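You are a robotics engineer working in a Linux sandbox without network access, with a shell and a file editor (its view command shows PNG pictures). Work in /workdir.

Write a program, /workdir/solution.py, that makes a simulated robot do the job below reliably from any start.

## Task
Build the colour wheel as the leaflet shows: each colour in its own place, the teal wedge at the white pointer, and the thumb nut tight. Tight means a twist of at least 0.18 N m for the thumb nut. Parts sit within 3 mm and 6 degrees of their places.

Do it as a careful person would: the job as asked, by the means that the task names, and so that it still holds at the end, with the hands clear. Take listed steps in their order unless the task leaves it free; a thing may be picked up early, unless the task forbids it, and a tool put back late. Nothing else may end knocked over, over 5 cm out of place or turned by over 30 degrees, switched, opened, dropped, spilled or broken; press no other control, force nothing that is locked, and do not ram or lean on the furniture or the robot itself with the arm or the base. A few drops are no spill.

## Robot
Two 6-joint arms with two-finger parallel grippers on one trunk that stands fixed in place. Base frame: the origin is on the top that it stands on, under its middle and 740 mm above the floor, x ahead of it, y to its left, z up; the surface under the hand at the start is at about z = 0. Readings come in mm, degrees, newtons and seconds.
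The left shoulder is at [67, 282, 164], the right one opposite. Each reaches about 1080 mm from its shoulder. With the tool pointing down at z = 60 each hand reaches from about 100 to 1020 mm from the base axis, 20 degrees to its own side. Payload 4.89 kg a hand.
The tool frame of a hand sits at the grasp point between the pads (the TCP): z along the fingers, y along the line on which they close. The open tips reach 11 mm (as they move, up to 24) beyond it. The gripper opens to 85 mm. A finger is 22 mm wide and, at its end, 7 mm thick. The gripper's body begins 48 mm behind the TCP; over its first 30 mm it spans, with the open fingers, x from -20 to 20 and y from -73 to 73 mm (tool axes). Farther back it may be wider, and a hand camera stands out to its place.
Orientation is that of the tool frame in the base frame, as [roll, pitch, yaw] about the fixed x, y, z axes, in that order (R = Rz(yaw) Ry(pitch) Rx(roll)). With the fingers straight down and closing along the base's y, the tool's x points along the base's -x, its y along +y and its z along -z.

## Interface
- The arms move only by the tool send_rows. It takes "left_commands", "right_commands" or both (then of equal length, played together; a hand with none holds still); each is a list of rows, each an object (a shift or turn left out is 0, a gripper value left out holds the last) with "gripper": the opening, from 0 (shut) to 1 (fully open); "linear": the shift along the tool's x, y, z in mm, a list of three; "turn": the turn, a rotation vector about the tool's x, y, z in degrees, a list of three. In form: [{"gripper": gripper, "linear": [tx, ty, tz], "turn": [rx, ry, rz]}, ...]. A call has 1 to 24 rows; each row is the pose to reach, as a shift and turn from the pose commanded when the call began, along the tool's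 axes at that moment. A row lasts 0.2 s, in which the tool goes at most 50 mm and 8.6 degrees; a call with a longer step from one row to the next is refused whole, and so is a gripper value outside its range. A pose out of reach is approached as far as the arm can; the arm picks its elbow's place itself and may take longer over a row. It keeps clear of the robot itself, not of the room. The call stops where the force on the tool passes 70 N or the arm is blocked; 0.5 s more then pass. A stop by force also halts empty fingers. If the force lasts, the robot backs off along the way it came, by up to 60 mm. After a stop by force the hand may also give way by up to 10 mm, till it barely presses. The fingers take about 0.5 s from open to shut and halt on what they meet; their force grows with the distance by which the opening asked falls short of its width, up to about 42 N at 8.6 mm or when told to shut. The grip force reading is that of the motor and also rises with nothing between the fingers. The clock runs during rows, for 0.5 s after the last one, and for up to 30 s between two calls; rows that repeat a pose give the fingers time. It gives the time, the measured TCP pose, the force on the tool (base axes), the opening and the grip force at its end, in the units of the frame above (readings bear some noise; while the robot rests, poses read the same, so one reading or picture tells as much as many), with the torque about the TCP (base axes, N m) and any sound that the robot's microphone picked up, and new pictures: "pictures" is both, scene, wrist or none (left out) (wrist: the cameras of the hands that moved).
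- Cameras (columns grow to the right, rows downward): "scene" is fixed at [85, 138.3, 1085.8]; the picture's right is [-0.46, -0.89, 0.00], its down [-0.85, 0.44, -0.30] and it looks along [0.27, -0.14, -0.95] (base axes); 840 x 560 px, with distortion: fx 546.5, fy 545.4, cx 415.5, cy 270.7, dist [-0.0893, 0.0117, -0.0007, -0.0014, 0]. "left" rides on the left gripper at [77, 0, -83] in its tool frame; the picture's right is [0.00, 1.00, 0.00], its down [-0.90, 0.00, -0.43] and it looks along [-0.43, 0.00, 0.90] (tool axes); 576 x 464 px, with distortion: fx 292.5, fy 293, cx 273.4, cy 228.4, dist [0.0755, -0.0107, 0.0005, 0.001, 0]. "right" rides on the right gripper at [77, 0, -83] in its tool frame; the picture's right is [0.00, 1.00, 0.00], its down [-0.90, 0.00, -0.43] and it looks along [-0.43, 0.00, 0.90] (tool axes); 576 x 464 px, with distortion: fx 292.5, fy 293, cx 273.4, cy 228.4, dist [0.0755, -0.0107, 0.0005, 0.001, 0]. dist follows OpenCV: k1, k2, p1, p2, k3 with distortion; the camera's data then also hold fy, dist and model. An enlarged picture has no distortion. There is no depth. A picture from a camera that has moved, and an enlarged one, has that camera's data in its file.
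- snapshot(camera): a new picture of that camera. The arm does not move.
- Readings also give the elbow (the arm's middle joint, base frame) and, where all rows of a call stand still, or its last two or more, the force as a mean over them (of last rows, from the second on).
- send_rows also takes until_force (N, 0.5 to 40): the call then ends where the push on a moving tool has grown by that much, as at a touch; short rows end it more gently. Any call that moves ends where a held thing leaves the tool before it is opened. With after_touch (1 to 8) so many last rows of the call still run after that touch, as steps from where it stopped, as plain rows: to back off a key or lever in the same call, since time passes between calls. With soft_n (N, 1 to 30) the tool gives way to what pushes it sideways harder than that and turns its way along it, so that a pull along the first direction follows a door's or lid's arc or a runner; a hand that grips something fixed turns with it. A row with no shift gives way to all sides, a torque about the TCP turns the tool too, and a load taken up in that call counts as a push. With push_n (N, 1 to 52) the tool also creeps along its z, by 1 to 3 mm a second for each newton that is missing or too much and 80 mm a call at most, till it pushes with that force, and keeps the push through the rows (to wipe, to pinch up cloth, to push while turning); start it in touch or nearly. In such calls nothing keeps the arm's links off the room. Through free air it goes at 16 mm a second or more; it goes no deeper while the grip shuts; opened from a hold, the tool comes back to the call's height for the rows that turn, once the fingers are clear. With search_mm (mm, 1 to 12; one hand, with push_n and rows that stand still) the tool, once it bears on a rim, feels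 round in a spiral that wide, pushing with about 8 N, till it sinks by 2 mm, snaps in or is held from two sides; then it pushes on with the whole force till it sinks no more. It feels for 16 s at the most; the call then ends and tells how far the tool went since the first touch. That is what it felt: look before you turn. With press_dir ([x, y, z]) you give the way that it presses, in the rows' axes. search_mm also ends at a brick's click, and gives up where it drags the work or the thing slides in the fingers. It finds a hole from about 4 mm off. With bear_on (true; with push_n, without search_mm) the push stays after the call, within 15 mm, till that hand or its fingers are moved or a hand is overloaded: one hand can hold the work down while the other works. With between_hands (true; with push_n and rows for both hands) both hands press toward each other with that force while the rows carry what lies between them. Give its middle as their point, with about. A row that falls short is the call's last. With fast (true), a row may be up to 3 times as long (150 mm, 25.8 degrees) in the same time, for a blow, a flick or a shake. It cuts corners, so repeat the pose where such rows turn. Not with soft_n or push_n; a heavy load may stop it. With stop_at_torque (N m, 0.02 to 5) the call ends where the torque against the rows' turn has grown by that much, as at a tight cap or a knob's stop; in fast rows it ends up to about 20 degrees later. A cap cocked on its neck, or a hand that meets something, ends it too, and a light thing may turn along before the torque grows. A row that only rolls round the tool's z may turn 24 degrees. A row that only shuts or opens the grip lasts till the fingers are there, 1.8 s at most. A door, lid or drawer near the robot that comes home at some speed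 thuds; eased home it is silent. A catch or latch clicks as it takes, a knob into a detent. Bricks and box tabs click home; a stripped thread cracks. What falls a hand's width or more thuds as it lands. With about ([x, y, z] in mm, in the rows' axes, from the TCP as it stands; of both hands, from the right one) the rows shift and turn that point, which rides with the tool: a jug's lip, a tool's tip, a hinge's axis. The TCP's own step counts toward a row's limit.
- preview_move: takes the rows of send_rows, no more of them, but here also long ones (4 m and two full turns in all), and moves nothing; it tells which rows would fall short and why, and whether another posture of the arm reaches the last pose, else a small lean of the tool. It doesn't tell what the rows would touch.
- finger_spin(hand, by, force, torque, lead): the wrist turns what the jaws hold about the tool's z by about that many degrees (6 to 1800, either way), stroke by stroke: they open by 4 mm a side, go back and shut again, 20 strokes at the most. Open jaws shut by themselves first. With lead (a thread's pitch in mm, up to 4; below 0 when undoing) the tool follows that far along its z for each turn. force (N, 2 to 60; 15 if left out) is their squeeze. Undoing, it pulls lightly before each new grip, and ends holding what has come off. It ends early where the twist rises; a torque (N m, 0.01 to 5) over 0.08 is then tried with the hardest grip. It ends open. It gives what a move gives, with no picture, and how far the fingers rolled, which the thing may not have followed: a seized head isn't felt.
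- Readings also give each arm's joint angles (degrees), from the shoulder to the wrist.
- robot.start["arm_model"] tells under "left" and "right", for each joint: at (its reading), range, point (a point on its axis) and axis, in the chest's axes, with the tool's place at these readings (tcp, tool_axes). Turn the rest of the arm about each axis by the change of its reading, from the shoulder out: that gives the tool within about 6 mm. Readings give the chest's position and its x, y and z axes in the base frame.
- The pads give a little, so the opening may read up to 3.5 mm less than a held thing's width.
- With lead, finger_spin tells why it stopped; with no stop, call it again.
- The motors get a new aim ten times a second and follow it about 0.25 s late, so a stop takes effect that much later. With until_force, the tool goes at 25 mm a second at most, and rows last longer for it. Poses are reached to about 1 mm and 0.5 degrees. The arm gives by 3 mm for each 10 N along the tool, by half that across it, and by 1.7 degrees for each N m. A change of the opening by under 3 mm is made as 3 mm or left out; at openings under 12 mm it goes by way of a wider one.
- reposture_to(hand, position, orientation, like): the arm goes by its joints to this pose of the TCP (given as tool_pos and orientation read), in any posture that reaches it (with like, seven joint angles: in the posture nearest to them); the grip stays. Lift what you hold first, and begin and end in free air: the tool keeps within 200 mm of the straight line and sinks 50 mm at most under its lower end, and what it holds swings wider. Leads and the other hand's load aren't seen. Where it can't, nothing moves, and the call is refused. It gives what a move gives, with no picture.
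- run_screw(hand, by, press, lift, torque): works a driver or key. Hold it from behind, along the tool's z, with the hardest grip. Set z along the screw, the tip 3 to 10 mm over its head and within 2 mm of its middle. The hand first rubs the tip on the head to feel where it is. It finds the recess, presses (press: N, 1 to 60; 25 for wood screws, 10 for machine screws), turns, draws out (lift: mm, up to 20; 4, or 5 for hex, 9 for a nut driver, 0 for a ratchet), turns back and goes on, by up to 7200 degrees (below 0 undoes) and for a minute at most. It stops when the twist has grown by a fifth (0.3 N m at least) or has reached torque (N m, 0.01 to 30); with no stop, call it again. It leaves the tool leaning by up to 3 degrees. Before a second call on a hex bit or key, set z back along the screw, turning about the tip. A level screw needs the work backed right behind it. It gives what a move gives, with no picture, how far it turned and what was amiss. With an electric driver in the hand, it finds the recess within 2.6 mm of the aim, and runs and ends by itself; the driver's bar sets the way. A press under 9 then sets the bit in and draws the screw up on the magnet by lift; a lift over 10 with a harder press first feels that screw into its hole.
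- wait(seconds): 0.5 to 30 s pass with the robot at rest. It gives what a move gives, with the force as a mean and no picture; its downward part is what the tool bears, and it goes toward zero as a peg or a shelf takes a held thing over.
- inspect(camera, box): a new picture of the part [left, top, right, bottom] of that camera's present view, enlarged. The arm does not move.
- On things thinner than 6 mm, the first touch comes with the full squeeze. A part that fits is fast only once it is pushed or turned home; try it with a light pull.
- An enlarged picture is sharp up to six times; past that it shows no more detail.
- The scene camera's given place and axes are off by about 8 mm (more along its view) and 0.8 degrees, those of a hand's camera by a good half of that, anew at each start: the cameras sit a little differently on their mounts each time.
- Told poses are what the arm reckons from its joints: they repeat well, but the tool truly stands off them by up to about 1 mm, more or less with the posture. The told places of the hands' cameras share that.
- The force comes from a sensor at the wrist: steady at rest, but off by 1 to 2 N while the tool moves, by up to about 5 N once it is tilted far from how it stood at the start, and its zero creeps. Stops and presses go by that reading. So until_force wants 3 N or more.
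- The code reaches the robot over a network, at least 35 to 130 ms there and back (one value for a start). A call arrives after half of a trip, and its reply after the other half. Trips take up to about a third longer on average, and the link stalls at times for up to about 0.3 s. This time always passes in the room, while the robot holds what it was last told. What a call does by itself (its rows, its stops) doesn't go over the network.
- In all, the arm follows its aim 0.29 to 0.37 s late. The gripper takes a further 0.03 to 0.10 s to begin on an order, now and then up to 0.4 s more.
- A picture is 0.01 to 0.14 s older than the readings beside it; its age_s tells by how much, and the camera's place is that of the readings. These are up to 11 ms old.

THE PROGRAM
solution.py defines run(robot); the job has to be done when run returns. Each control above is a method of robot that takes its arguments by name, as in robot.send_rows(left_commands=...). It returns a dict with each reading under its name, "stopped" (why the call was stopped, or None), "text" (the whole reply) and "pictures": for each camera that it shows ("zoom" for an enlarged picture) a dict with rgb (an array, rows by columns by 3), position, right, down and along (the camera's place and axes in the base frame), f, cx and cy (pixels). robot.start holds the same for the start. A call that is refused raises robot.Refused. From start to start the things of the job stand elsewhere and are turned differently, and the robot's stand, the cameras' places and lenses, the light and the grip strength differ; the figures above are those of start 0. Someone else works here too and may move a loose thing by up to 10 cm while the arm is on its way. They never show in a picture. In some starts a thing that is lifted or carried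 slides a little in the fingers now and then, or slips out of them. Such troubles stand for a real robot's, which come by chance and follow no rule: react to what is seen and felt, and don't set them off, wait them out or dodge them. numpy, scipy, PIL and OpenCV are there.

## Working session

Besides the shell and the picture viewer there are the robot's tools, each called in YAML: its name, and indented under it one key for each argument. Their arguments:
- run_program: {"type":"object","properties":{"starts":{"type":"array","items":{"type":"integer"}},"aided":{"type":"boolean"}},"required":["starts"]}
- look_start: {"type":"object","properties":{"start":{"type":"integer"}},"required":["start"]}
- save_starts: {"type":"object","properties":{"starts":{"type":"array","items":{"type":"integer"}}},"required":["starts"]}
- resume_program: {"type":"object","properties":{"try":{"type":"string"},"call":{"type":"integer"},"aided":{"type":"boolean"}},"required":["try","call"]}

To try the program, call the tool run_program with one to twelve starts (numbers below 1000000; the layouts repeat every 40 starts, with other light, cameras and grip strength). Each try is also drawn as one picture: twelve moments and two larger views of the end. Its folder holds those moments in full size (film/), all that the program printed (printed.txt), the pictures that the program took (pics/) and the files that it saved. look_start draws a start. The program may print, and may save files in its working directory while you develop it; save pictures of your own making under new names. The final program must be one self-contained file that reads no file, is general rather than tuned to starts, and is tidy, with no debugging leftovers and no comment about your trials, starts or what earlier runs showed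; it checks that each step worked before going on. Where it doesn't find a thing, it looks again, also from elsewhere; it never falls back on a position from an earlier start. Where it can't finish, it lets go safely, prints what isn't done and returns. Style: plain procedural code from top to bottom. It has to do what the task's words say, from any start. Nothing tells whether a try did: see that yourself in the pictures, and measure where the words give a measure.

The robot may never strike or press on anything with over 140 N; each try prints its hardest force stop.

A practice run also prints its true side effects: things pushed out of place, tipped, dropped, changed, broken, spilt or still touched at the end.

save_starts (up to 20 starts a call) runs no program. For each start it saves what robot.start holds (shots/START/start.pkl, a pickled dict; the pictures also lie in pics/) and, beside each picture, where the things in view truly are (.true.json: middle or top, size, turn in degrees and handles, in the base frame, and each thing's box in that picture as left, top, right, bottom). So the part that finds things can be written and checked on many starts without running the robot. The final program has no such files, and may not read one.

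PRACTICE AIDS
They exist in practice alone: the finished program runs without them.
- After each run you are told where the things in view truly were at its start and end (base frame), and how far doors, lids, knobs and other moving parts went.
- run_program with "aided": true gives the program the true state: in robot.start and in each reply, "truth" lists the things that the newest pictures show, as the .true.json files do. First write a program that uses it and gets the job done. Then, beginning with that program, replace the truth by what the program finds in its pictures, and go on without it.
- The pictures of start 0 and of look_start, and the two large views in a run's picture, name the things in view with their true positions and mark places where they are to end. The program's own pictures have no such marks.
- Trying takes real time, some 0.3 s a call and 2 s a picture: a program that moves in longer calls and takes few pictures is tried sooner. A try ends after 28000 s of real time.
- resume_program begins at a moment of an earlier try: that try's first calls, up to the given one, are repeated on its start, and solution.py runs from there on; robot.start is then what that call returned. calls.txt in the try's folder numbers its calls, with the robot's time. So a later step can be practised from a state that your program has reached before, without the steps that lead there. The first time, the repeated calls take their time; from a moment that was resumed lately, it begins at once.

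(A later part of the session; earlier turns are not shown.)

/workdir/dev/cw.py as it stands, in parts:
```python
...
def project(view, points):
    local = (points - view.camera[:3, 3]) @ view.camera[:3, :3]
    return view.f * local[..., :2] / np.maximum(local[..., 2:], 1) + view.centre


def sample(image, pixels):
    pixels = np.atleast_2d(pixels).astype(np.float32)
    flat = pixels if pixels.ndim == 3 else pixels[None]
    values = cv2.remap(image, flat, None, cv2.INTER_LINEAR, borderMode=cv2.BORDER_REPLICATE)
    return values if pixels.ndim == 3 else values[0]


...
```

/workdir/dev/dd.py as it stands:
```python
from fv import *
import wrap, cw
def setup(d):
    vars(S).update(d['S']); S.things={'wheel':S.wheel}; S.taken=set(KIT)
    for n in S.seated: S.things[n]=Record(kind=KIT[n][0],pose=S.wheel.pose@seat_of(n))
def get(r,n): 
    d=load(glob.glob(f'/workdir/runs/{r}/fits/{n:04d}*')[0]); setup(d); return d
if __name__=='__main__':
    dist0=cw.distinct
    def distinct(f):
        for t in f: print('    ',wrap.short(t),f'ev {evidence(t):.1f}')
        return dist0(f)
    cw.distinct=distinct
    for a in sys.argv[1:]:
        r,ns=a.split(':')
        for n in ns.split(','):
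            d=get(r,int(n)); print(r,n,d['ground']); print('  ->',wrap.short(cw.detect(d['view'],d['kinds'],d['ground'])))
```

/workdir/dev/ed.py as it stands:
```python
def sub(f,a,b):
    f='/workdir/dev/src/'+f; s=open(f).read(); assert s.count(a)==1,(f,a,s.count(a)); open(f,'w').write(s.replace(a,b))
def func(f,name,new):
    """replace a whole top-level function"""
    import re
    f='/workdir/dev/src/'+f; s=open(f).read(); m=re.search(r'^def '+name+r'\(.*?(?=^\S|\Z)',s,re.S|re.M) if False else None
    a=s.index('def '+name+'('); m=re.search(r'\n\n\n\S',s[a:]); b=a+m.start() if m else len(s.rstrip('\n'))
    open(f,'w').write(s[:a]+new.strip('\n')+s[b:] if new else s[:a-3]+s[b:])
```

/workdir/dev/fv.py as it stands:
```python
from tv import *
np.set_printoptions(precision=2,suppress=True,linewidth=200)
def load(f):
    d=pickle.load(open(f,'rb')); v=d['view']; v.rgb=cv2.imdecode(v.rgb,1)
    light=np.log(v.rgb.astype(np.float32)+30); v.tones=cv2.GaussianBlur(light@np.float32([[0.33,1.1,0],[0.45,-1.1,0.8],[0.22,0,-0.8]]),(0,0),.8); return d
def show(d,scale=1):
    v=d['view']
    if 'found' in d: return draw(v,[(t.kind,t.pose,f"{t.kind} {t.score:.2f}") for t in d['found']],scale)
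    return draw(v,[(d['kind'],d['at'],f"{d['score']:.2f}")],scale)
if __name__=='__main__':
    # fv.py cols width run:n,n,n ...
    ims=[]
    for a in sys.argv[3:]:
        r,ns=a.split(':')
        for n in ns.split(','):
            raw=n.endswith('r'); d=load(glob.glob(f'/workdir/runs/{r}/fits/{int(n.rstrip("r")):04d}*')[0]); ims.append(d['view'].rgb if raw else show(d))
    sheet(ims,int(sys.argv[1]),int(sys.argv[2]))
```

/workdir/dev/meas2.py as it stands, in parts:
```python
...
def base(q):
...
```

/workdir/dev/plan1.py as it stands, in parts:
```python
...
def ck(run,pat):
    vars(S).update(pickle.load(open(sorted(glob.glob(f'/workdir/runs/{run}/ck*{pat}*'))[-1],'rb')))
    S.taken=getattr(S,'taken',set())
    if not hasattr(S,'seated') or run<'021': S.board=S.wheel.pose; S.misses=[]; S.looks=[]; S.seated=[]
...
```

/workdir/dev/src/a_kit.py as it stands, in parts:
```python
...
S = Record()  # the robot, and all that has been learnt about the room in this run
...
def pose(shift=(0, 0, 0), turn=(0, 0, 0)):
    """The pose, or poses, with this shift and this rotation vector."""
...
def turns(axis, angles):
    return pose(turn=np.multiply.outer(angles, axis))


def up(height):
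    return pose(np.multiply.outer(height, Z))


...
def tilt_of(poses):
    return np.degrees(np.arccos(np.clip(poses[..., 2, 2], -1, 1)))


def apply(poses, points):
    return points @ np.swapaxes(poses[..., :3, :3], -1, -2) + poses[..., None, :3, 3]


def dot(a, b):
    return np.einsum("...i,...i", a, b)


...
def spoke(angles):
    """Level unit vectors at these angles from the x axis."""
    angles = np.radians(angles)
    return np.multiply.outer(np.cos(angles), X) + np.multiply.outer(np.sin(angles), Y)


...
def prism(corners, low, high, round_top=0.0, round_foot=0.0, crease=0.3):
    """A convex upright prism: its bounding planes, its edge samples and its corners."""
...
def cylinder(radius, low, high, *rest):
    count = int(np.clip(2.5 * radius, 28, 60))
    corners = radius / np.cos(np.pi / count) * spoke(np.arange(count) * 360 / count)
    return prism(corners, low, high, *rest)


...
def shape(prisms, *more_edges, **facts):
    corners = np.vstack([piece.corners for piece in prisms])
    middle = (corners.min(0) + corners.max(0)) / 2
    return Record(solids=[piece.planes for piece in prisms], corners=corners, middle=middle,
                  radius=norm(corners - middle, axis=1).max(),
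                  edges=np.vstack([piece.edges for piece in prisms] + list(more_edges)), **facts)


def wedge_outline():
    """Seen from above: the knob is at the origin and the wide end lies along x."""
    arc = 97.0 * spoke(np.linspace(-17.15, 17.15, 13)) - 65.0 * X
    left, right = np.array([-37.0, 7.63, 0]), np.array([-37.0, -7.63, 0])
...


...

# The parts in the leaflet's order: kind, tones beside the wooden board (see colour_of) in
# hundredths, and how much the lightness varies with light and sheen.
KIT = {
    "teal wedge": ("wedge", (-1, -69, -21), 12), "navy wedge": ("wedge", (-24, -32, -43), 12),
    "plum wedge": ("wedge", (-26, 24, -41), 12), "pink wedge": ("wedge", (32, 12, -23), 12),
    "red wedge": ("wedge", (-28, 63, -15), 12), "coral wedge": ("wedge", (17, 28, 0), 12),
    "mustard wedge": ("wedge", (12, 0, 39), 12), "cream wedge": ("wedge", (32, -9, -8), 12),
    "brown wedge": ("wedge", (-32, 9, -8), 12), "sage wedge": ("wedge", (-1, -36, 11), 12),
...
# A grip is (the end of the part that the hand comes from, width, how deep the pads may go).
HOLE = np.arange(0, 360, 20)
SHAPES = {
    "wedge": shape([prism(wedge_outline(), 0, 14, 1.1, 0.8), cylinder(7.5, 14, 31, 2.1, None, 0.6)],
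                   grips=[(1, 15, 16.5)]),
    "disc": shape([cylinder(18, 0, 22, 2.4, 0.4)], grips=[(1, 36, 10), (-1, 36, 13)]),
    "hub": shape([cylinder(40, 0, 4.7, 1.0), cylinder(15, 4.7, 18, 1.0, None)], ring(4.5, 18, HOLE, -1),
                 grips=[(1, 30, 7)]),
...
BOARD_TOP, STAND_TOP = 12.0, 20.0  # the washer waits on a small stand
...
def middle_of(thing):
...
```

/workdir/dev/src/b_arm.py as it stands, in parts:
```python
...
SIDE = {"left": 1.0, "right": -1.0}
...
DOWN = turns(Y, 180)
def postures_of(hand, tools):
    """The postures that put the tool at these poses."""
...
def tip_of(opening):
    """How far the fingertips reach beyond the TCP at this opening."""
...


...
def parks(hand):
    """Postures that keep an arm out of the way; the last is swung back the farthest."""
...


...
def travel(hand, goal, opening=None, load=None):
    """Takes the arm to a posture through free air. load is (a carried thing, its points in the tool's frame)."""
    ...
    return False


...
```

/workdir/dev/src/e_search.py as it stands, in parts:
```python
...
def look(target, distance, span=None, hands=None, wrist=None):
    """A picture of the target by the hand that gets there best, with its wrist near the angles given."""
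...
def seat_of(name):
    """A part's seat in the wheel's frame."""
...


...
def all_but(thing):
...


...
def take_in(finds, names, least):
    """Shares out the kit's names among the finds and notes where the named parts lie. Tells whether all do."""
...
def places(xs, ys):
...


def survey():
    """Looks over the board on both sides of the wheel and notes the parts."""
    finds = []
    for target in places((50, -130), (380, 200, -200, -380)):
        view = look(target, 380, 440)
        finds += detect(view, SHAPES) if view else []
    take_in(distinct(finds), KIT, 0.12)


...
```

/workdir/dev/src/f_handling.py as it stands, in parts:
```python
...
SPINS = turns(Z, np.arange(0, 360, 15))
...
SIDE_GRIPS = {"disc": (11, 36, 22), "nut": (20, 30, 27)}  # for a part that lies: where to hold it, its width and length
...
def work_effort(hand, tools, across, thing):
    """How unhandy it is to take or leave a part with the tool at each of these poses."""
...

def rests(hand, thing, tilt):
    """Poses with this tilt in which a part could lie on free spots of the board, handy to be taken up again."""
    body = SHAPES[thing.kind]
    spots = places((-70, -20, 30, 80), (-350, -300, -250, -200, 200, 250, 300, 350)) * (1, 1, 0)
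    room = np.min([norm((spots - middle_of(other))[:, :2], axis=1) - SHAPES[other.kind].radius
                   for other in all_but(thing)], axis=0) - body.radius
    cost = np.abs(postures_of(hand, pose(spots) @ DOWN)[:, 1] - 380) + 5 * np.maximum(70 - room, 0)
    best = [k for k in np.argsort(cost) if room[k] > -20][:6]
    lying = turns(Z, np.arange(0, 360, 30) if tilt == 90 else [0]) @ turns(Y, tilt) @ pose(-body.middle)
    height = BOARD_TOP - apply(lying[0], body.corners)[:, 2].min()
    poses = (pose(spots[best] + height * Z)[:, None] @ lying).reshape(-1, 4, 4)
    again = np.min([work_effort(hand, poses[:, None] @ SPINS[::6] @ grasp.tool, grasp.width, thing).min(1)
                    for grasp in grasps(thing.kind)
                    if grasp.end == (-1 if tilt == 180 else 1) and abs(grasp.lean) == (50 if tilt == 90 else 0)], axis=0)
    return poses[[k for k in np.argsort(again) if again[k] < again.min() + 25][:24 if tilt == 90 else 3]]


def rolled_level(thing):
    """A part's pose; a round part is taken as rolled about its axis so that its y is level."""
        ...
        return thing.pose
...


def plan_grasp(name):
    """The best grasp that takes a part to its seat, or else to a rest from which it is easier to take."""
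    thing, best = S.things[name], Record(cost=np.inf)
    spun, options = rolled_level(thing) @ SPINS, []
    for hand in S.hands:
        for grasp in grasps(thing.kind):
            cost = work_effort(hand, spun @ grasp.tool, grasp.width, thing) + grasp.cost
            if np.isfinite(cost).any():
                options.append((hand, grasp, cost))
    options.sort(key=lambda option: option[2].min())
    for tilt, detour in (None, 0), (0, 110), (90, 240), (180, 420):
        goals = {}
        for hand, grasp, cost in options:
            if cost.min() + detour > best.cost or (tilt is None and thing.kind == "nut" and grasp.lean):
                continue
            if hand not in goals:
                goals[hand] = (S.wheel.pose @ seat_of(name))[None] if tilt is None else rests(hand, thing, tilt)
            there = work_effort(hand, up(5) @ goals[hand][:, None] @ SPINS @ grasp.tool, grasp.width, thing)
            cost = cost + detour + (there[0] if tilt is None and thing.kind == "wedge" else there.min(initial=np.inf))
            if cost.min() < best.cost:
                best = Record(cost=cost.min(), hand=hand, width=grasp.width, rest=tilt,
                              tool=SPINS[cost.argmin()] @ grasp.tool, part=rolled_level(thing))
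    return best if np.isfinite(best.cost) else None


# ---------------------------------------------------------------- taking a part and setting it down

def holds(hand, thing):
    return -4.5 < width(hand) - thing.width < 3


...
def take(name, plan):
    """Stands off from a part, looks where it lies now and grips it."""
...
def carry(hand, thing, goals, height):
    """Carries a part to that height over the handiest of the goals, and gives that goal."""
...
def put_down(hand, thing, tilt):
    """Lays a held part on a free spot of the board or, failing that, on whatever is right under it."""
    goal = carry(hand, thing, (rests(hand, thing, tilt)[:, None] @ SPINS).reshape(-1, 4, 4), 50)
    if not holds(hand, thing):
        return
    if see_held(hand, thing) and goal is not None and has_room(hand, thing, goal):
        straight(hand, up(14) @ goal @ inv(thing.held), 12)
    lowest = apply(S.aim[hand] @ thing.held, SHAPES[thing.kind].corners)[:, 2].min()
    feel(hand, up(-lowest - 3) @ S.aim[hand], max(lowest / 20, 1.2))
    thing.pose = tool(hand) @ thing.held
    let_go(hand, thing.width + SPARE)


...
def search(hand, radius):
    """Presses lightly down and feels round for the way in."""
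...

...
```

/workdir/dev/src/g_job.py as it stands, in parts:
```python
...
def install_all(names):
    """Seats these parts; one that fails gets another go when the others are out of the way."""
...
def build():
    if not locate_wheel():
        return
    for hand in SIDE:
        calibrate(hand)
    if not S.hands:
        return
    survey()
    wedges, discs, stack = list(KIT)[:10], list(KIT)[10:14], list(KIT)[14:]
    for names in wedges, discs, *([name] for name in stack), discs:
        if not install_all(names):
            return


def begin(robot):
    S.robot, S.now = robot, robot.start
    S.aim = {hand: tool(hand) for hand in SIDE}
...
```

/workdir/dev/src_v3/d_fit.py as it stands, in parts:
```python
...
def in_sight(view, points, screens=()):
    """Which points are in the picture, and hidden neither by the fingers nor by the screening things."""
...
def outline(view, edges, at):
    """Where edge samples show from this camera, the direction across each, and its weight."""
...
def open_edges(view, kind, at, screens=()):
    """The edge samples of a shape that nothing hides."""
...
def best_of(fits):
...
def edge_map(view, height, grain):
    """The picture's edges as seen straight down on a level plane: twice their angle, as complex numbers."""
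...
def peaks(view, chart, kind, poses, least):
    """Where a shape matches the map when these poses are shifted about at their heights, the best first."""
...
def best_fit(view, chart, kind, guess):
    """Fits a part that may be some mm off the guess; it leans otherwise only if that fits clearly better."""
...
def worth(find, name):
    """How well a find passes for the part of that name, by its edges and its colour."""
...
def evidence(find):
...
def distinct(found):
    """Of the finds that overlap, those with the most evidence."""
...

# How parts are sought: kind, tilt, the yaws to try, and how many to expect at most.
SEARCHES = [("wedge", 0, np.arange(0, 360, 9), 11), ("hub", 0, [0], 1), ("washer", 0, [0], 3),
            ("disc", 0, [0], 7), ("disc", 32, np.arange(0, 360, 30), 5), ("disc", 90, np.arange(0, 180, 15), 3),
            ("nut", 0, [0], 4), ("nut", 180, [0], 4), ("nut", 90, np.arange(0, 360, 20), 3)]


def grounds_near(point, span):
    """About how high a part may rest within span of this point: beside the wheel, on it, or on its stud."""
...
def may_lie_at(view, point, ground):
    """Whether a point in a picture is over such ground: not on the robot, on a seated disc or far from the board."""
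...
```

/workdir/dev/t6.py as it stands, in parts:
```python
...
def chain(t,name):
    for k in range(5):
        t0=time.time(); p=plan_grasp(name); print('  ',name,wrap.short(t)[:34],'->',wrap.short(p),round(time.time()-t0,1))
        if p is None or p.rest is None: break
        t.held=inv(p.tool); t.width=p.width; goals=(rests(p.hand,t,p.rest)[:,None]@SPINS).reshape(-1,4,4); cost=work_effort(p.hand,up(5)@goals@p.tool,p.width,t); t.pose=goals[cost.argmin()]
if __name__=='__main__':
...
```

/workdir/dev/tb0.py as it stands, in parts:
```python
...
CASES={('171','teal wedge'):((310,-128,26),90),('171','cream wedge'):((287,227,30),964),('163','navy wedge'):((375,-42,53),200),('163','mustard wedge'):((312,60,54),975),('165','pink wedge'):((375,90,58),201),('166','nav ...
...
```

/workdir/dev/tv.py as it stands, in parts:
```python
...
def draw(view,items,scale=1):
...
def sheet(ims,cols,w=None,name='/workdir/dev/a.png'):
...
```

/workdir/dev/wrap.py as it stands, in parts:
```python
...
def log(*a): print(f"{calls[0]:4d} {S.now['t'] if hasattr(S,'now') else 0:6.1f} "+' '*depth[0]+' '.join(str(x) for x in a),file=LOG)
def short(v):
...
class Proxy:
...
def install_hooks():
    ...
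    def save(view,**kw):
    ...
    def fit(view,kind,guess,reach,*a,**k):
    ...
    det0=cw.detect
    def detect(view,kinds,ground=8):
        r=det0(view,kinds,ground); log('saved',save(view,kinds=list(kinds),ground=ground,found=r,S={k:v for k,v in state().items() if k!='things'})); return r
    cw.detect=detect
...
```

View /workdir/dev/a.png

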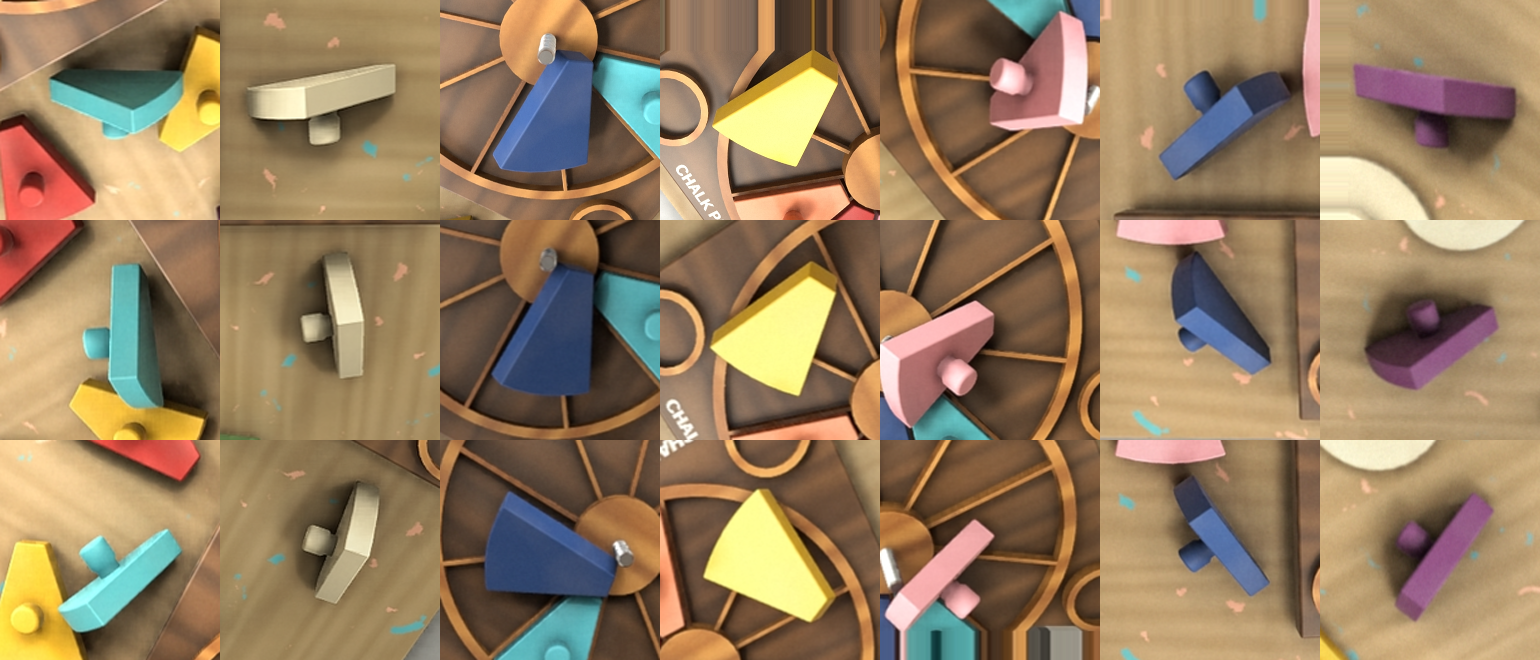

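```bash
cd /workdir/dev; export OMP_NUM_THREADS=1 OPENBLAS_NUM_THREADS=1; cp -r src src_v4; python3 - <<'EOF'
from ed import *
sub('d_fit.py','''# How parts are sought: kind, tilt, the yaws to try, and how many to expect at most.
SEARCHES = [("wedge", 0, np.arange(0, 360, 9), 11), ("hub", 0, [0], 1), ("washer", 0, [0], 3),
            ("disc", 0, [0], 7), ("disc", 32, np.arange(0, 360, 30), 5), ("disc", 90, np.arange(0, 180, 15), 3),
            ("nut", 0, [0], 4), ("nut", 180, [0], 4), ("nut", 90, np.arange(0, 360, 20), 3)]
''','''# How parts are sought: kind, tilt, the side that is lowest, the step between the yaws to try, and how many to expect.
SEARCHES = [("wedge", 0, 0, 9, 11), ("hub", 0, 0, 360, 1), ("washer", 0, 0, 360, 3),
            ("disc", 0, 0, 360, 7), ("disc", 32, 0, 30, 5), ("disc", 90, 0, 15, 3),
            ("nut", 0, 0, 360, 4), ("nut", 180, 0, 360, 4), ("nut", 90, 0, 20, 3)]
# How else they may come to rest after a fall.
TUMBLES = [("wedge", tilt, side, 12, 2) for tilt, side in
           [(45, 0), (45, 180), (90, 0), (90, 108), (90, -108), (125, 108), (125, -108), (147, 0), (152, 180), (180, 0)]]
''')
func('d_fit.py','detect','''
def detect(view, searches, ground=8, name=None):
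    """The parts in a picture that rest at about the height of this ground; with a name, only those of its colour."""
    chart, found = edge_map(view, ground + 15, 1.3), []
    for kind, tilt, side, step, most in searches:
        lying = turns(Y, tilt) @ turns(Z, -side)
        lying = up(ground - apply(lying, SHAPES[kind].corners)[:, 2].min()) @ lying
        guesses = (guess for guess in peaks(view, chart, kind, turns(Z, np.arange(0, 360, step)) @ lying, 0.16)
                   if (name is None or worth(find_at(view, kind, guess, 1), name) > 0)
                   and may_lie_at(view, apply(guess, SHAPES[kind].middle)[0], ground))
        for guess in islice(guesses, most):
            ends = [guess, guess @ up(22) @ turns(Y, 180)] if (kind, tilt) == ("disc", 90) else [guess]
            find = find_at(view, kind, *best_of(best_fit(view, chart, kind, end) for end in ends))
            lowest = apply(find.pose, SHAPES[kind].corners)[:, 2].min()
            if find.score > 0.35 and find.shown > 0.8 and -14 < lowest - ground < 22:
                found.append(find)
    return distinct(found)
''')
func('d_fit.py','colour_of','''
def board_tones(view, point):
    """The tones of the wooden board near a point; if it does not show, as they were last seen."""
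    board = np.array([(x, y, BOARD_TOP) for x in range(-140, 151, 14) for y in range(-415, 416, 14) if abs(y) > 145])
    board = apply(S.board, board)
    board = board[in_sight(view, board)]
    if len(board) > 20:
        nearest = board[np.argsort(norm(board - point, axis=1))[:160]]
        S.board_tones[view.hand] = np.median(sample(view.tones, project(view, nearest)), axis=0)
    return S.board_tones[view.hand]


def find_at(view, kind, at, score):
    """A part as it shows at this pose; its colour is lightness, red against green, and green against blue."""
    points, across, weight = outline(view, open_edges(view, kind, at), at)
    find = Record(kind=kind, pose=at, score=score, detail=weight.sum(), colour=np.zeros(3), shown=0)
    if (weight == 1).sum() > 4:
        inside = (points - np.multiply.outer((2.5, 4), across))[:, weight == 1].reshape(-1, 3)
        tones = sample(view.tones, project(view, inside))
        plain = tones[:, 2 if kind == "nut" else 0]  # shade darkens a part, and glints whiten the brass
        find.colour = np.median(tones[plain >= np.median(plain)], axis=0) - board_tones(view, middle_of(find))
        find.shown = in_sight(view, apply(at, SHAPES[kind].corners)).mean()
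    return find
''')
sub('a_kit.py','(see colour_of)','(see find_at)')
EOF
python3 build.py; cat > tb2.py <<'EOF'
from tb0 import *
import wrap,cw
from dd import setup
out=pickle.load(open('tb.pkl','rb')); ims=[]
N=int(sys.argv[1])
for k in range(N):
  for key,L in out.items():
    d=load(L[k][0]); setup(d); v=d['view']; c=np.array(CASES[key][0],float); name=key[1]; t0=time.time()
    g=44 if c[2]>45 else 8
    A=[t for t in detect(v,SEARCHES[:1],g) if norm(middle_of(t)-c)<25]; t1=time.time()
    B=detect(v,TUMBLES,g,name); t2=time.time()
    f=lambda L:[f"t{tilt_of(t.pose):.0f} s{t.score:.2f} w{worth(t,name):.2f} ev{evidence(t):.0f} d{(middle_of(t)-c).round()}" for t in L]
    print(key,L[k][0][-13:-9],L[k][3],'up',f(A),'tum',f(B),round(t1-t0,1),round(t2-t1,1))
    im=draw(v,[(t.kind,t.pose,'') for t in B]); p=project(v,c); r=v.f*62/norm(v.camera[:3,3]-c)
    ims.append(cv2.resize(cv2.getRectSubPix(im,(int(2*r),int(2*r)),(float(p[0]),float(p[1]))),(220,220),interpolation=cv2.INTER_CUBIC))
sheet(ims,7)
EOF
python3 tb2.py 4 | cut -c1-230
```

```text
('171', 'teal wedge') 0014 436 up [] tum ['t86 s0.93 w0.67 ev39 d[3. 3. 6.]'] 1.8 10.5
('171', 'cream wedge') 0242 398 up ['t18 s0.49 w0.23 ev15 d[  5.  -2. -10.]'] tum ['t90 s0.79 w0.54 ev33 d[-0. -1. -0.]', 't125 s0.41 w0.03 ev2 d[ 200. -212.   -4.]'] 1.3 4.3
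('163', 'navy wedge') 0035 224 up [] tum ['t152 s0.45 w0.17 ev9 d[11. -1.  9.]'] 1.2 5.5
('163', 'mustard wedge') 0245 206 up [] tum ['t150 s0.85 w0.13 ev18 d[11.  1.  0.]'] 2.5 6.3
('165', 'pink wedge') 0042 382 up [] tum ['t180 s0.89 w0.20 ev31 d[   1. -111.   -3.]', 't155 s0.83 w-0.14 ev27 d[ -40. -110.   -5.]', 't172 s0.72 w-0.25 ev19 d[-35.  -4.  -0.]', 't174 s0.64 w-0.24 ev11 d[-65. -21.   4.]', 't90 s0
('166', 'navy wedge') 0022 381 up [] tum [] 1.5 8.3
('166', 'plum wedge') 0114 374 up [] tum ['t90 s0.81 w0.55 ev33 d[ 1. -1. -0.]', 't174 s0.72 w-0.17 ev23 d[73. 97. -4.]'] 2.2 8.3
('171', 'teal wedge') 0017 413 up [] tum ['t86 s0.93 w0.67 ev40 d[5. 4. 8.]'] 2.3 12.5
('171', 'cream wedge') 0245 429 up [] tum ['t90 s0.65 w0.40 ev25 d[-0. -1. -0.]'] 1.8 7.3
('163', 'navy wedge') 0037 375 up [] tum ['t153 s0.84 w0.57 ev29 d[-1.  2. -0.]'] 2.6 9.7
('163', 'mustard wedge') 0248 362 up ['t30 s0.59 w0.04 ev3 d[ 6. -5. 15.]'] tum ['t173 s0.95 w-0.57 ev25 d[ 62. -10.  -3.]', 't150 s0.96 w0.44 ev22 d[11.  1.  2.]', 't125 s0.57 w-1.01 ev10 d[ 95. -33.   2.]'] 1.6 4.4
('165', 'pink wedge') 0051 316 up ['t0 s0.39 w-0.40 ev9 d[-2.  8.  5.]'] tum ['t167 s0.92 w0.31 ev27 d[-72. -81.   4.]', 't172 s0.76 w-0.13 ev22 d[-38. -98.   3.]', 't172 s0.71 w0.13 ev22 d[ -5. -98.   5.]', 't160 s0.76 w0.24 ev19
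('166', 'navy wedge') 0025 409 up [] tum ['t90 s0.88 w0.62 ev36 d[ 0. -0. -0.]'] 1.8 6.9
('166', 'plum wedge') 0120 371 up [] tum ['t90 s0.70 w0.45 ev28 d[ 1. -1. -0.]', 't171 s0.67 w-0.23 ev21 d[ 79.  94. -16.]'] 2.1 5.2
('171', 'teal wedge') 0023 354 up [] tum ['t85 s0.77 w0.51 ev32 d[5. 6. 9.]'] 1.4 9.0
('171', 'cream wedge') 0248 384 up [] tum ['t177 s0.90 w-0.01 ev34 d[ 70.  96. -18.]', 't90 s0.67 w0.42 ev26 d[-0. -1. -0.]', 't112 s0.45 w0.11 ev7 d[ -55. -199.    4.]'] 2.1 5.6
('163', 'navy wedge') 0040 373 up ['t27 s0.56 w0.25 ev15 d[ 7.  3. 14.]'] tum ['t151 s0.86 w0.55 ev29 d[-2.  2.  1.]'] 1.4 5.7
('163', 'mustard wedge') 0251 368 up [] tum ['t149 s0.88 w0.28 ev17 d[11.  1.  2.]', 't169 s0.56 w-0.22 ev2 d[54. -3.  5.]', 't180 s0.55 w-0.27 ev0 d[ 86. -31.   6.]'] 1.1 3.8
('165', 'pink wedge') 0054 380 up [] tum ['t63 s0.64 w0.34 ev20 d[  4. -27.   8.]', 't176 s0.69 w-0.38 ev12 d[-86. -83.   1.]', 't174 s0.66 w-0.47 ev9 d[ -55. -103.    7.]', 't152 s0.37 w-0.47 ev5 d[-136.   34.   -1.]'] 1.0 3.1
('166', 'navy wedge') 0028 341 up [] tum ['t90 s0.72 w0.47 ev28 d[ 0. -1. -0.]'] 0.7 3.8
('166', 'plum wedge') 0128 351 up [] tum ['t90 s0.84 w0.56 ev34 d[ 1. -0. -4.]', 't151 s0.59 w-0.65 ev16 d[-130.   98.  -18.]'] 1.0 3.0
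('171', 'teal wedge') 0026 356 up [] tum ['t85 s0.79 w0.52 ev33 d[5. 6. 8.]'] 0.6 3.1
('171', 'cream wedge') 0257 392 up [] tum ['t90 s0.77 w0.51 ev32 d[ 0. -1. -0.]', 't139 s0.62 w-0.26 ev21 d[ 67.  96. -11.]'] 0.6 2.4
('163', 'navy wedge') 0043 321 up ['t29 s0.60 w0.29 ev18 d[ 7.  3. 15.]'] tum ['t128 s0.73 w0.44 ev24 d[ 7.  2. 14.]'] 0.7 2.5
('163', 'mustard wedge') 0254 334 up [] tum ['t150 s0.87 w0.30 ev18 d[12.  1.  2.]', 't180 s0.57 w-0.24 ev4 d[60. -1. -5.]'] 1.1 3.3
('165', 'pink wedge') 0059 345 up [] tum ['t157 s0.88 w0.10 ev25 d[-90. -44.   4.]', 't165 s0.92 w-0.19 ev23 d[-46.  18.   4.]', 't163 s0.68 w-0.26 ev21 d[-70.  -9. -10.]', 't107 s0.68 w-0.21 ev16 d[   0. -109.    6.]', 't125 s0.5
('166', 'navy wedge') 0034 391 up [] tum ['t90 s0.86 w0.60 ev36 d[-1. -1. -0.]'] 0.7 3.3
('166', 'plum wedge') 0135 390 up [] tum ['t90 s0.74 w0.48 ev27 d[ 1. -1. -0.]'] 0.7 2.7
```

```bash
cd /workdir/dev; export OMP_NUM_THREADS=1 OPENBLAS_NUM_THREADS=1; cat > tb3.py <<'EOF'
from tb0 import *
import wrap,cw
from dd import setup
SHAPES['knob']=shape([cylinder(7.5,14,31,2.1,None,0.6)])
out=pickle.load(open('tb.pkl','rb')); T=[];F=[]
for k in range(9):
  for key,L in out.items():
    d=load(L[k][0]); setup(d); v=d['view']; c=np.array(CASES[key][0],float); name=key[1]
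    for g in (8,44):
      for t in detect(v,SEARCHES[:1],g):
        ks=fit(v,'knob',t.pose,1.5,(1,1,1,1))[1]; n=max(KIT,key=lambda n:worth(t,n))
        tum=any(norm(middle_of(t)-np.array(cc[0]))<25 for kk,cc in CASES.items() if kk[0]==key[0])
        real=n in S.seated and norm((middle_of(t)-middle_of(S.things[n]))[:2])<8 or (g==8 and t.score>0.58 and not tum)
        if tum: F.append((round(t.score,2),round(ks,2)))
        elif real: T.append((t.score,ks,n,L[k][3]))
        else: print('other',n,f"{t.score:.2f} {ks:.2f}",end='; ')
print('\nfalse',F)
a=np.array([x[:2] for x in T]); print(len(a),np.percentile(a[:,0],[0,5,25,50,75]),np.percentile(a[:,1],[0,2,5,10,25,50,75]))
print([(round(x[0],2),round(x[1],2),x[2][:4]) for x in sorted(T,key=lambda x:x[1])[:14]])
EOF
python3 tb3.py | cut -c1-1500
```

```text
other brown wedge 0.54 0.02; other brown wedge 0.52 0.03; other brown wedge 0.43 0.02; other brown wedge 0.43 0.04; other brown wedge 0.39 0.04; other brown wedge 0.37 0.06; other brown wedge 0.40 0.13; other brown wedge 0.36 0.00; other brown wedge 0.42 0.05; other brown wedge 0.36 0.01; other cream wedge 0.76 0.70; other brown wedge 0.47 0.02; other brown wedge 0.48 0.09; other brown wedge 0.44 0.02; other brown wedge 0.41 0.07; other brown wedge 0.45 0.03; other brown wedge 0.44 0.08; other brown wedge 0.41 0.03; other brown wedge 0.42 0.13; other brown wedge 0.39 0.02; other brown wedge 0.40 0.14; other brown wedge 0.37 0.08; other brown wedge 0.36 0.08; other brown wedge 0.42 0.09; other brown wedge 0.35 0.08; other brown wedge 0.54 0.49; other brown wedge 0.54 0.03; other brown wedge 0.53 0.04; other brown wedge 0.48 0.07; other brown wedge 0.46 0.07; other brown wedge 0.41 0.08; other brown wedge 0.42 0.03; other brown wedge 0.36 0.03; other brown wedge 0.57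 0.03; other brown wedge 0.46 0.00; other brown wedge 0.42 0.08; other brown wedge 0.36 0.03; other brown wedge 0.56 0.44; other brown wedge 0.50 0.05; other brown wedge 0.48 0.04; other brown wedge 0.43 0.04; other brown wedge 0.37 0.14; other brown wedge 0.39 0.06; other brown wedge 0.36 0.02; other navy wedge 0.37 0.16; other brown wedge 0.42 0.09; other brown wedge 0.35 0.04; other brown wedge 0.48 0.09; other brown wedge 0.47 0.03; other brown wedge 0.43 0.03; other cream wedge 0.44 0.49; other brown wedge 0.52
false [(0.49, 0.43), (0.54, 0.03), (0.59, 0.01), (0.39, 0.04), (0.56, 0.12), (0.6, 0.12), (0.36, 0.04), (0.41, 0.37), (0.42, 0.34), (0.53, 0.11), (0.44, 0.0)]
160 [0.43 0.47 0.58 0.67 0.73] [0.23 0.37 0.4  0.46 0.53 0.6  0.67]
[(0.49, 0.23, 'red '), (0.53, 0.29, 'red '), (0.55, 0.33, 'red '), (0.74, 0.37, 'plum'), (0.65, 0.37, 'red '), (0.6, 0.38, 'must'), (0.7, 0.38, 'brow'), (0.7, 0.39, 'sage'), (0.67, 0.4, 'red '), (0.71, 0.41, 'sage'), (0.79, 0.43, 'red '), (0.46, 0.44, 'teal'), (0.45, 0.44, 'red '), (0.61, 0.44, 'must')]
```

```bash
cd /workdir/dev; export OMP_NUM_THREADS=1 OPENBLAS_NUM_THREADS=1; cat > tb4.py <<'EOF'
from tb0 import *
import wrap,cw
from dd import setup
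R=[]
for f in sorted(glob.glob('/workdir/runs/024_*/fits/*spot*')):
    d=pickle.load(open(f,'rb'))
    if 'disc' not in d['name'] or d['ground']!=8: continue
    L=[t for t in d['found'] if worth(t,d['name'])>0.25 and tilt_of(t.pose)<20]
    if not L: continue
    d=load(f); setup(d); v=d['view']; t=L[0]; ch=edge_map(v,23,1.3)
    a=best_fit(v,ch,'disc',t.pose); b=best_fit(v,ch,'disc',t.pose@up(22)@turns(Y,180))
    R.append((d['name'][:5],round(norm(v.camera[:3,3]-middle_of(t))),round(a[1],2),round(b[1],2)))
print(R); a=np.array([r[2]-r[3] for r in R]); print(np.percentile(a,[0,5,25,50,75,100]))
EOF
python3 tb4.py
```

```text
[('black', 209, 0.89, 0.53), ('gold ', 209, 0.86, 0.53), ('gold ', 248, 0.74, 0.8), ('gold ', 369, 0.72, 0.62), ('gold ', 214, 0.9, 0.35), ('white', 210, 0.94, 0.81), ('grey ', 209, 0.9, 0.73), ('black', 210, 0.87, 0.92), ('gold ', 208, 0.73, 0.38), ('white', 208, 0.93, 0.82), ('black', 203, 0.78, 0.5), ('gold ', 200, 0.79, 0.46), ('grey ', 200, 0.77, 0.58), ('black', 210, 0.87, 0.58), ('black', 386, 0.79, 0.71), ('black', 209, 0.88, 0.66), ('gold ', 212, 0.71, 0.4), ('black', 210, 0.94, 0.71), ('gold ', 208, 0.87, 0.56), ('gold ', 356, 0.68, 0.51), ('gold ', 373, 0.88, 0.69), ('gold ', 208, 0.69, 0.35), ('grey ', 212, 0.83, 0.59), ('gold ', 206, 0.84, 0.52), ('white', 219, 0.94, 0.84), ('grey ', 214, 0.67, 0.52), ('black', 218, 0.83, 0.51), ('black', 212, 0.79, 0.65), ('gold ', 218, 0.76, 0.51), ('white', 209, 0.92, 0.83), ('grey ', 196, 0.86, 0.66), ('black', 200, 0.85, 0.39), ('black', 383, 0.71, 0.55), ('black', 201, 0.76, 0.34), ('gold ', 203, 0.73, 0.33), ('white', 365, 0.76, 0.96), ('grey ', 197, 0.88, 0.52), ('black', 204, 0.84, 0.44), ('gold ', 203, 0.82, 0.47), ('white', 208, 0.94, 0.84), ('black', 206, 0.86, 0.49), ('gold ', 211, 0.75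, 0.41), ('white', 229, 0.76, 0.64), ('grey ', 217, 0.68, 0.55), ('black', 207, 0.81, 0.4), ('gold ', 202, 0.85, 0.41), ('gold ', 237, 0.5, 0.32)]
[-0.2  -0.01  0.14  0.24  0.34  0.55]
```

```bash
cd /workdir/dev; export OMP_NUM_THREADS=1 OPENBLAS_NUM_THREADS=1; python3 - <<'EOF'
from ed import *
sub('a_kit.py','''HOLE = np.arange(0, 360, 20)
SHAPES = {
    "wedge": shape([prism(wedge_outline(), 0, 14, 1.1, 0.8), cylinder(7.5, 14, 31, 2.1, None, 0.6)],
                   grips=[(1, 15, 16.5)]),
''','''HOLE, KNOB = np.arange(0, 360, 20), cylinder(7.5, 14, 31, 2.1, None, 0.6)
SHAPES = {
    "wedge": shape([prism(wedge_outline(), 0, 14, 1.1, 0.8), KNOB], grips=[(1, 15, 16.5)]),
    "knob": shape([KNOB]),
''')
sub('d_fit.py','''TUMBLES = [("wedge", tilt, side, 12, 2) for tilt, side in
           [(45, 0), (45, 180), (90, 0), (90, 108), (90, -108), (125, 108), (125, -108), (147, 0), (152, 180), (180, 0)]]
''','''TUMBLES = [("disc", 180, 0, 360, 2)] + [("wedge", tilt, side, 12, 2) for tilt, side in [
    (45, 0), (45, 180), (90, 0), (90, 108), (90, -108), (125, 108), (125, -108), (147, 0), (152, 180), (180, 0)]]
''')
sub('d_fit.py','''            if find.score > 0.35 and find.shown > 0.8 and -14 < lowest - ground < 22:
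                found.append(find)
    return distinct(found)''','''            if find.shown > 0.8 and -14 < lowest - ground < 22 and convincing(view, find):
                found.append(find)
    return distinct(found)''')
sub('d_fit.py','''def detect(view, searches''','''def convincing(view, find):
    """Whether enough of a find's edges show. An empty seat has a wedge's outline too, but no knob."""
    if find.kind != "wedge":
        return find.score > 0.35
    if tilt_of(find.pose) > 40:
        return find.score > (0.72 if tilt_of(find.pose) > 135 else 0.58)
    return find.score > 0.35 and fit(view, "knob", find.pose, 1.5, (1, 1, 1, 1))[1] > 0.2


def detect(view, searches''')
sub('e_search.py','detect(view, SHAPES)','detect(view, SEARCHES)')
func('e_search.py','spot','''
def finds_of(view, name, grounds):
    """What a picture shows of this part's kind; if the part may have been dropped, also however it has tumbled."""
    searches, tumbles = ([search for search in table if search[0] == KIT[name][0]] for table in (SEARCHES, TUMBLES))
    finds = [find for ground in grounds for find in detect(view, searches, ground)]
    upright = [thing for thing in finds + [S.things[other] for other in S.seated] if thing.kind == "wedge"]
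    for ground in grounds if name in S.taken and tumbles else ():
        for find in detect(view, tumbles, ground, name):  # a wedge's plain underside fits an upright wedge as well
            if tilt_of(find.pose) < 135 or all(norm((find.pose - other.pose)[:2, 3]) > 16 for other in upright):
                finds.append(find)
    return distinct(finds)


def spot(name, target, distance, span, least):
    """Looks for one part around the target; on the wheel too, if it may have been dropped there."""
    view = look(target, distance, span)
    grounds = grounds_near(target, span / 2) if name in S.taken else [8]
    return view is not None and take_in(finds_of(view, name, grounds), [name], least)
''')
func('f_handling.py','grasps','''
def grasp_at(at, across, depth, cost, spins=SPINS, end=0, lean=90):
    """A grasp whose fingertips reach depth beyond a pose in the part's frame; it may also be spun about the part."""
    return Record(tools=spins @ at @ up(depth - tip_of(across)), width=across, cost=cost, end=end, lean=lean)


def grasps(kind):
    """The ways to hold a part: from one of its ends or, if it has toppled, from the side or at its edges."""
    for end, across, depth in SHAPES[kind].grips:
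        for lean in 0, 12, -12, 25, -25, 38, -38, 50, -50:
            at = up(depth + end * dot(np.abs(spoke(lean)), (8, 11, 0))) @ turns(Y, 90 + 90 * end + lean)
            yield grasp_at(at, across, 8, abs(lean) / 3 + 8 * (0 < depth < 3), end=end, lean=lean)
    if kind in SIDE_GRIPS:
        height, diameter, length = SIDE_GRIPS[kind]
        for lean, roll in np.ndindex(3, 4):
            across = length if roll % 2 else diameter
            if lean == 1 or across == diameter:
                yield grasp_at(up(height) @ turns(Y, 70 + 20 * lean) @ turns(Z, 90 * roll), across, 5, 15)
    for roll in turns(Z, [0, 180]) if kind == "wedge" else ():
        for x, across, sign in (-8, 41, 1), (22, 57, -1):
            for lean in 0, 30, 55, 80:
                yield grasp_at(pose((x, 0, 5)) @ turns(Y, sign * lean) @ roll, across, 8, 15, SPINS[:1], -1, lean)
        for side in 1, -1:
            for way in 78, 108, 138:
                at = pose((19, -19 * side, 7)) @ turns(Z, way * side - 90) @ turns(X, -90) @ roll
                yield grasp_at(at, 14, 7, 15, SPINS[:1])
''')
func('f_handling.py','rests','''
def rests(hand, thing, tilt):
    """Poses with this tilt in which a part could be left on free spots of the board, handy to be taken up again."""
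    body, aslant = SHAPES[thing.kind], 0 < tilt < 180
    spots = places((-70, -20, 30, 80), (-350, -300, -250, -200, 200, 250, 300, 350))
    room = np.min([norm((spots - middle_of(other))[:, :2], axis=1) - SHAPES[other.kind].radius
                   for other in all_but(thing)], axis=0) - body.radius
    cost = np.abs(postures_of(hand, pose(spots) @ DOWN)[:, 1] - 380) + 5 * np.maximum(70 - room, 0)
    best = [k for k in np.argsort(cost) if room[k] > -20][:6]
    lying = turns(Z, np.arange(0, 360, 30) if aslant else [0]) @ turns(Y, tilt) @ pose(-body.middle)
    poses = (pose(spots[best])[:, None] @ lying).reshape(-1, 1, 4, 4) @ SPINS
    poses = up(BOARD_TOP - apply(poses, body.corners)[..., 2].min(-1)) @ poses
    again = np.min([work_effort(hand, poses[:, :1] @ grasp.tools[::6], grasp.width, thing).min(1)
                    for grasp in grasps(thing.kind)
                    if grasp.end == (-1 if tilt == 180 else 1) and abs(grasp.lean) == 50 * aslant], axis=0)
    return poses[[k for k in np.argsort(again) if again[k] < again.min() + 25][:24 if aslant else 3]].reshape(-1, 4, 4)
''')
func('f_handling.py','plan_grasp','''
def plan_grasp(name):
    """The best grasp that takes a part to its seat, or else to a rest from which it is easier to take.

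    A wedge that is left aslant on the board tips back on to its base.
    """
    thing, best = S.things[name], Record(cost=np.inf)
    part, seat, options = rolled_level(thing), S.wheel.pose @ seat_of(name), []
    for hand in S.hands:
        for grasp in grasps(thing.kind):
            cost = work_effort(hand, part @ grasp.tools, grasp.width, thing) + grasp.cost
            if np.isfinite(cost).any():
                options.append((hand, grasp, cost))
    options.sort(key=lambda option: option[2].min())
    aslant = [(50, 200), (70, 280)] if thing.kind == "wedge" else [(90, 240)]
    for tilt, detour in (None, 0), (0, 110), *aslant, (180, 420):
        goals = {}
        for hand, grasp, cost in options:
            if cost.min() + detour > best.cost or (tilt is None and thing.kind == "nut" and grasp.lean):
                continue
            if tilt is not None and hand not in goals:
                goals[hand] = rests(hand, thing, tilt)
            tools = seat @ grasp.tools if tilt is None else goals[hand] @ grasp.tools[0]
            there = work_effort(hand, up(5) @ tools, grasp.width, thing)
            cost = cost + detour + (there if tilt is None and thing.kind == "wedge" else there.min(initial=np.inf))
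            if cost.min() < best.cost:
                best = Record(cost=cost.min(), hand=hand, width=grasp.width, rest=tilt, part=part,
                              tool=grasp.tools[cost.argmin()])
    return best if np.isfinite(best.cost) else None
''')
sub('f_handling.py','carry(hand, thing, (rests(hand, thing, tilt)[:, None] @ SPINS).reshape(-1, 4, 4), 50)','carry(hand, thing, rests(hand, thing, tilt), 50)')
sub('g_job.py','''        if not install_all(names):
            return
''','''        if not install_all(names):
            break
    for hand in SIDE:
        if abs(tool(hand)[1, 3] - S.wheel.pose[1, 3]) < 250:
            travel(hand, parks(hand)[0])
''')
EOF
python3 build.py
sed -i 's/goals=(rests(p.hand,t,p.rest)\[:,None\]@SPINS).reshape(-1,4,4)/goals=rests(p.hand,t,p.rest)/' t6.py plan1.py
python3 - <<'EOF'
s=open('/workdir/dev/wrap.py').read()
s=s.replace("""    def detect(view,kinds,ground=8):
        r=det0(view,kinds,ground); log('saved',save(view,kinds=list(kinds),ground=ground""","""    def detect(view,kinds,ground=8,name=None):
        r=det0(view,kinds,ground,name); log('saved',save(view,kinds=list(kinds),ground=ground""")
open('/workdir/dev/wrap.py','w').write(s)
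EOF
python3 t6.py | cut -c1-200
cat > t9.py <<'EOF'
from plan1 import *
rng=np.random.default_rng(1)
for run,pat,name in (('024_start121','install_plum','plum wedge'),('024_start124','install_cream','cream wedge')):
  for tilt,side in [(90,0),(90,108),(125,108),(125,-108),(147,0),(152,180),(180,0)]:
    for where in 0,1:
      ck(run,pat); t=S.things[name]
      ly=turns(Z,rng.uniform(0,360))@turns(Y,tilt)@turns(Z,-side); c=middle_of(t) if where==0 else (S.wheel.pose@seat_of(name))[:3,3]
      t.pose=pose((c[0],c[1],(12,38)[where]-apply(ly,SHAPES['wedge'].corners)[:,2].min()))@ly
      t0=time.time(); p=plan_grasp(name); print(name,tilt,side,where,wrap.short(p),round(time.time()-t0,1))
EOF
python3 t9.py
```

```text
024_start131
   thumb nut nut[ 151.2 -368.6   13.5]t180 s0.7 -> plan(right cost 679 rest 90 w18 lean 130 U[  5. 106.  37.  47. 110. -18.]) 0.6
   thumb nut nut[ 383.7 -209.6   26.6]t90 s0.75 -> plan(right cost 179 rest 0 w30 lean 50 U[  8. 376.  38.  40.  85.   6.]) 0.5
   thumb nut nut[ 433.7 -209.7   25.4]t0 s0.75  -> plan(right cost 13 rest None w30 lean 0 U[ 11. 407.  50.  -0.  90.  11.]) 0.7
024_start133
   thumb nut nut[ 88.6 -47.4  13.4]t180 s0.69 c -> plan(left cost 315 rest 90 w18 lean 130 U[-52. 396.  37.  42.  60. -30.]) 1.2
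   thumb nut nut[384.5 689.7  26.7]t90 s0.69 c[ -> plan(left cost 178 rest 0 w30 lean 38 U[ 70. 391.  36.  50.  74. -13.]) 0.5
   thumb nut nut[334.5 689.7  25.4]t0 s0.69 c[- -> plan(left cost 11 rest None w30 lean 0 U[ 65. 361.  50.  -0.  90. -25.]) 0.3
024_start122
   thumb nut nut[ 147.5 -341.1   13.4]t180 s0.8 -> plan(right cost 338 rest 90 w18 lean 130 U[ 16. 117.  37.  47. 109. -17.]) 0.6
   thumb nut nut[ 384.6 -209.    26.6]t90 s0.80 -> plan(right cost 179 rest 0 w30 lean 50 U[  8. 377.  38.  40.  85.   7.]) 0.6
   thumb nut nut[ 434.6 -209.1   25.4]t0 s0.80  -> plan(right cost 13 rest None w30 lean 0 U[ 11. 408.  50.  -0.  90.  11.]) 0.7
024_start135
   thumb nut nut[ 242.3 -503.8   13.4]t180 s0.7 -> plan(left cost 407 rest 90 w18 lean 142 U[-64. 903.  39. -30.  66.  35.]) 0.4
   thumb nut nut[436.9 339.4  26.7]t90 s0.79 c[ -> plan(left cost 181 rest 0 w30 lean 38 U[ 50. 192.  36.  23.  42. 120.]) 0.6
   thumb nut nut[386.9 339.5  25.4]t0 s0.79 c[- -> plan(left cost 21 rest None w30 lean 0 U[ 10. 309.  50.  -0.  90.  -5.]) 0.7
024_start127
   grey disc disc[180.4 430.   18. ]t90 s0.78 c -> plan(right cost 382 rest 90 w36 lean 110 U[  66.  823.   34.   -3.   65. -121.]) 0.4
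   grey disc disc[ 384.4 -209.3   30. ]t90 s0.7 -> plan(right cost 74 rest None w36 lean 50 U[ 18. 396.  41.  39.  97.  -9.]) 0.5
024_start140
   white disc disc[182.2 406.4  18. ]t90 s0.80 c -> plan(left cost 314 rest 90 w36 lean 130 U[ 23. 126.  29.  37. 105.  19.]) 0.5
   white disc disc[436.  239.7  30. ]t90 s0.80 c -> plan(left cost 59 rest None w36 lean 38 U[-34. 402.  39. -30. 135. 129.]) 0.5
024_start129
   teal wedge wedge[ 160.9 -337.9   15.5]t0 s0.7 -> plan(right cost 78 rest None w15 lean 38 U[ 16. 131.  42.  34. 109. -26.]) 0.6
plum wedge 90 0 0 plan(left cost 94 rest None w15 lean 38 U[-72. 711.  54. -30. 137. 109.]) 0.3
plum wedge 90 0 1 plan(left cost 67 rest None w15 lean 50 U[-38. 560.  82.  42.  88. -25.]) 0.3
plum wedge 90 108 0 plan(right cost 76 rest None w15 lean 50 U[ 25. 380.  43.  36. 109. -20.]) 0.4
plum wedge 90 108 1 plan(left cost 245 rest 50 w14 lean 90 U[-41. 540.  98.  -0.  90.  67.]) 1.5
plum wedge 125 108 0 plan(right cost 266 rest 50 w14 lean 90 U[ 35. 363.  66.   9. 124.  16.]) 1.2
plum wedge 125 108 1 plan(left cost 257 rest 50 w14 lean 90 U[ -44.  503.   92.  -34.   99. -104.]) 1.4
plum wedge 125 -108 0 plan(right cost 264 rest 50 w14 lean 90 U[-15. 270.  66.  26.  65. -49.]) 1.0
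plum wedge 125 -108 1 plan(left cost 258 rest 50 w14 lean 90 U[ -45.  511.   92.  -34.   97. -101.]) 1.6
plum wedge 147 0 0 plan(left cost 302 rest 50 w41 lean 100 U[-71. 725.  52.  -1. 137. -88.]) 0.7
plum wedge 147 0 1 plan(left cost 266 rest 50 w41 lean 100 U[-27. 497.  78.  41.  64. -27.]) 0.9
plum wedge 152 180 0 plan(right cost 277 rest 50 w57 lean 100 U[ -35.  164.   56.   37.   50. -139.]) 0.8
plum wedge 152 180 1 plan(left cost 270 rest 50 w57 lean 100 U[-63. 530.  82. -16. 140. -69.]) 1.0
plum wedge 180 0 0 plan(right cost 419 rest 70 w41 lean 125 U[ 43. 342.  46.  20. 142. -65.]) 1.0
plum wedge 180 0 1 plan(left cost 365 rest 70 w41 lean 125 U[ -50.  559.   72.   52.  111. -164.]) 1.1
cream wedge 90 0 0 plan(right cost 785 rest 50 w41 lean 100 U[ 71. 769.  66.  -8.  84. -38.]) 0.7
cream wedge 90 0 1 plan(right cost 69 rest None w15 lean 38 U[ 72. 581.  80.  -2. 142. -92.]) 0.5
cream wedge 90 108 0 plan(left cost 96 rest None w15 lean 50 U[ 23. 111.  40.  55. 101. -47.]) 0.3
cream wedge 90 108 1 plan(right cost 250 rest 50 w14 lean 90 U[ 50. 588.  98.   0.  90.  -5.]) 1.4
cream wedge 125 108 0 plan(left cost 317 rest 50 w14 lean 90 U[36. 82. 64. 45. 95. 60.]) 0.5
cream wedge 125 108 1 plan(left cost 262 rest 50 w14 lean 90 U[ -3. 299.  92.  -5.  55.  -9.]) 3.6
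cream wedge 125 -108 0 plan(left cost 269 rest 50 w14 lean 90 U[-16. 145.  64.  41. 110. -34.]) 2.9
cream wedge 125 -108 1 plan(left cost 263 rest 50 w14 lean 90 U[ -5. 281.  92. -11.  57. -19.]) 3.7
cream wedge 147 0 0 plan(left cost 484 rest 180 w57 lean 180 U[  13.  107.   35.   32.  100. -164.]) 1.9
cream wedge 147 0 1 plan(right cost 271 rest 50 w41 lean 100 U[ 35. 541.  78.  38.  60.  32.]) 2.1
cream wedge 152 180 0 plan(left cost 279 rest 50 w57 lean 100 U[  3. 129.  56.  51. 103.  11.]) 1.3
cream wedge 152 180 1 plan(left cost 465 rest 180 w41 lean 180 U[-11. 329.  73.  -1.  62. -92.]) 2.1
cream wedge 180 0 0 plan(left cost 380 rest 70 w57 lean 125 U[ 23. 101.  44.  55.  97.   5.]) 1.6
cream wedge 180 0 1 plan(right cost 374 rest 70 w41 lean 125 U[ 62. 606.  72.  49. 120. -24.]) 2.0
```

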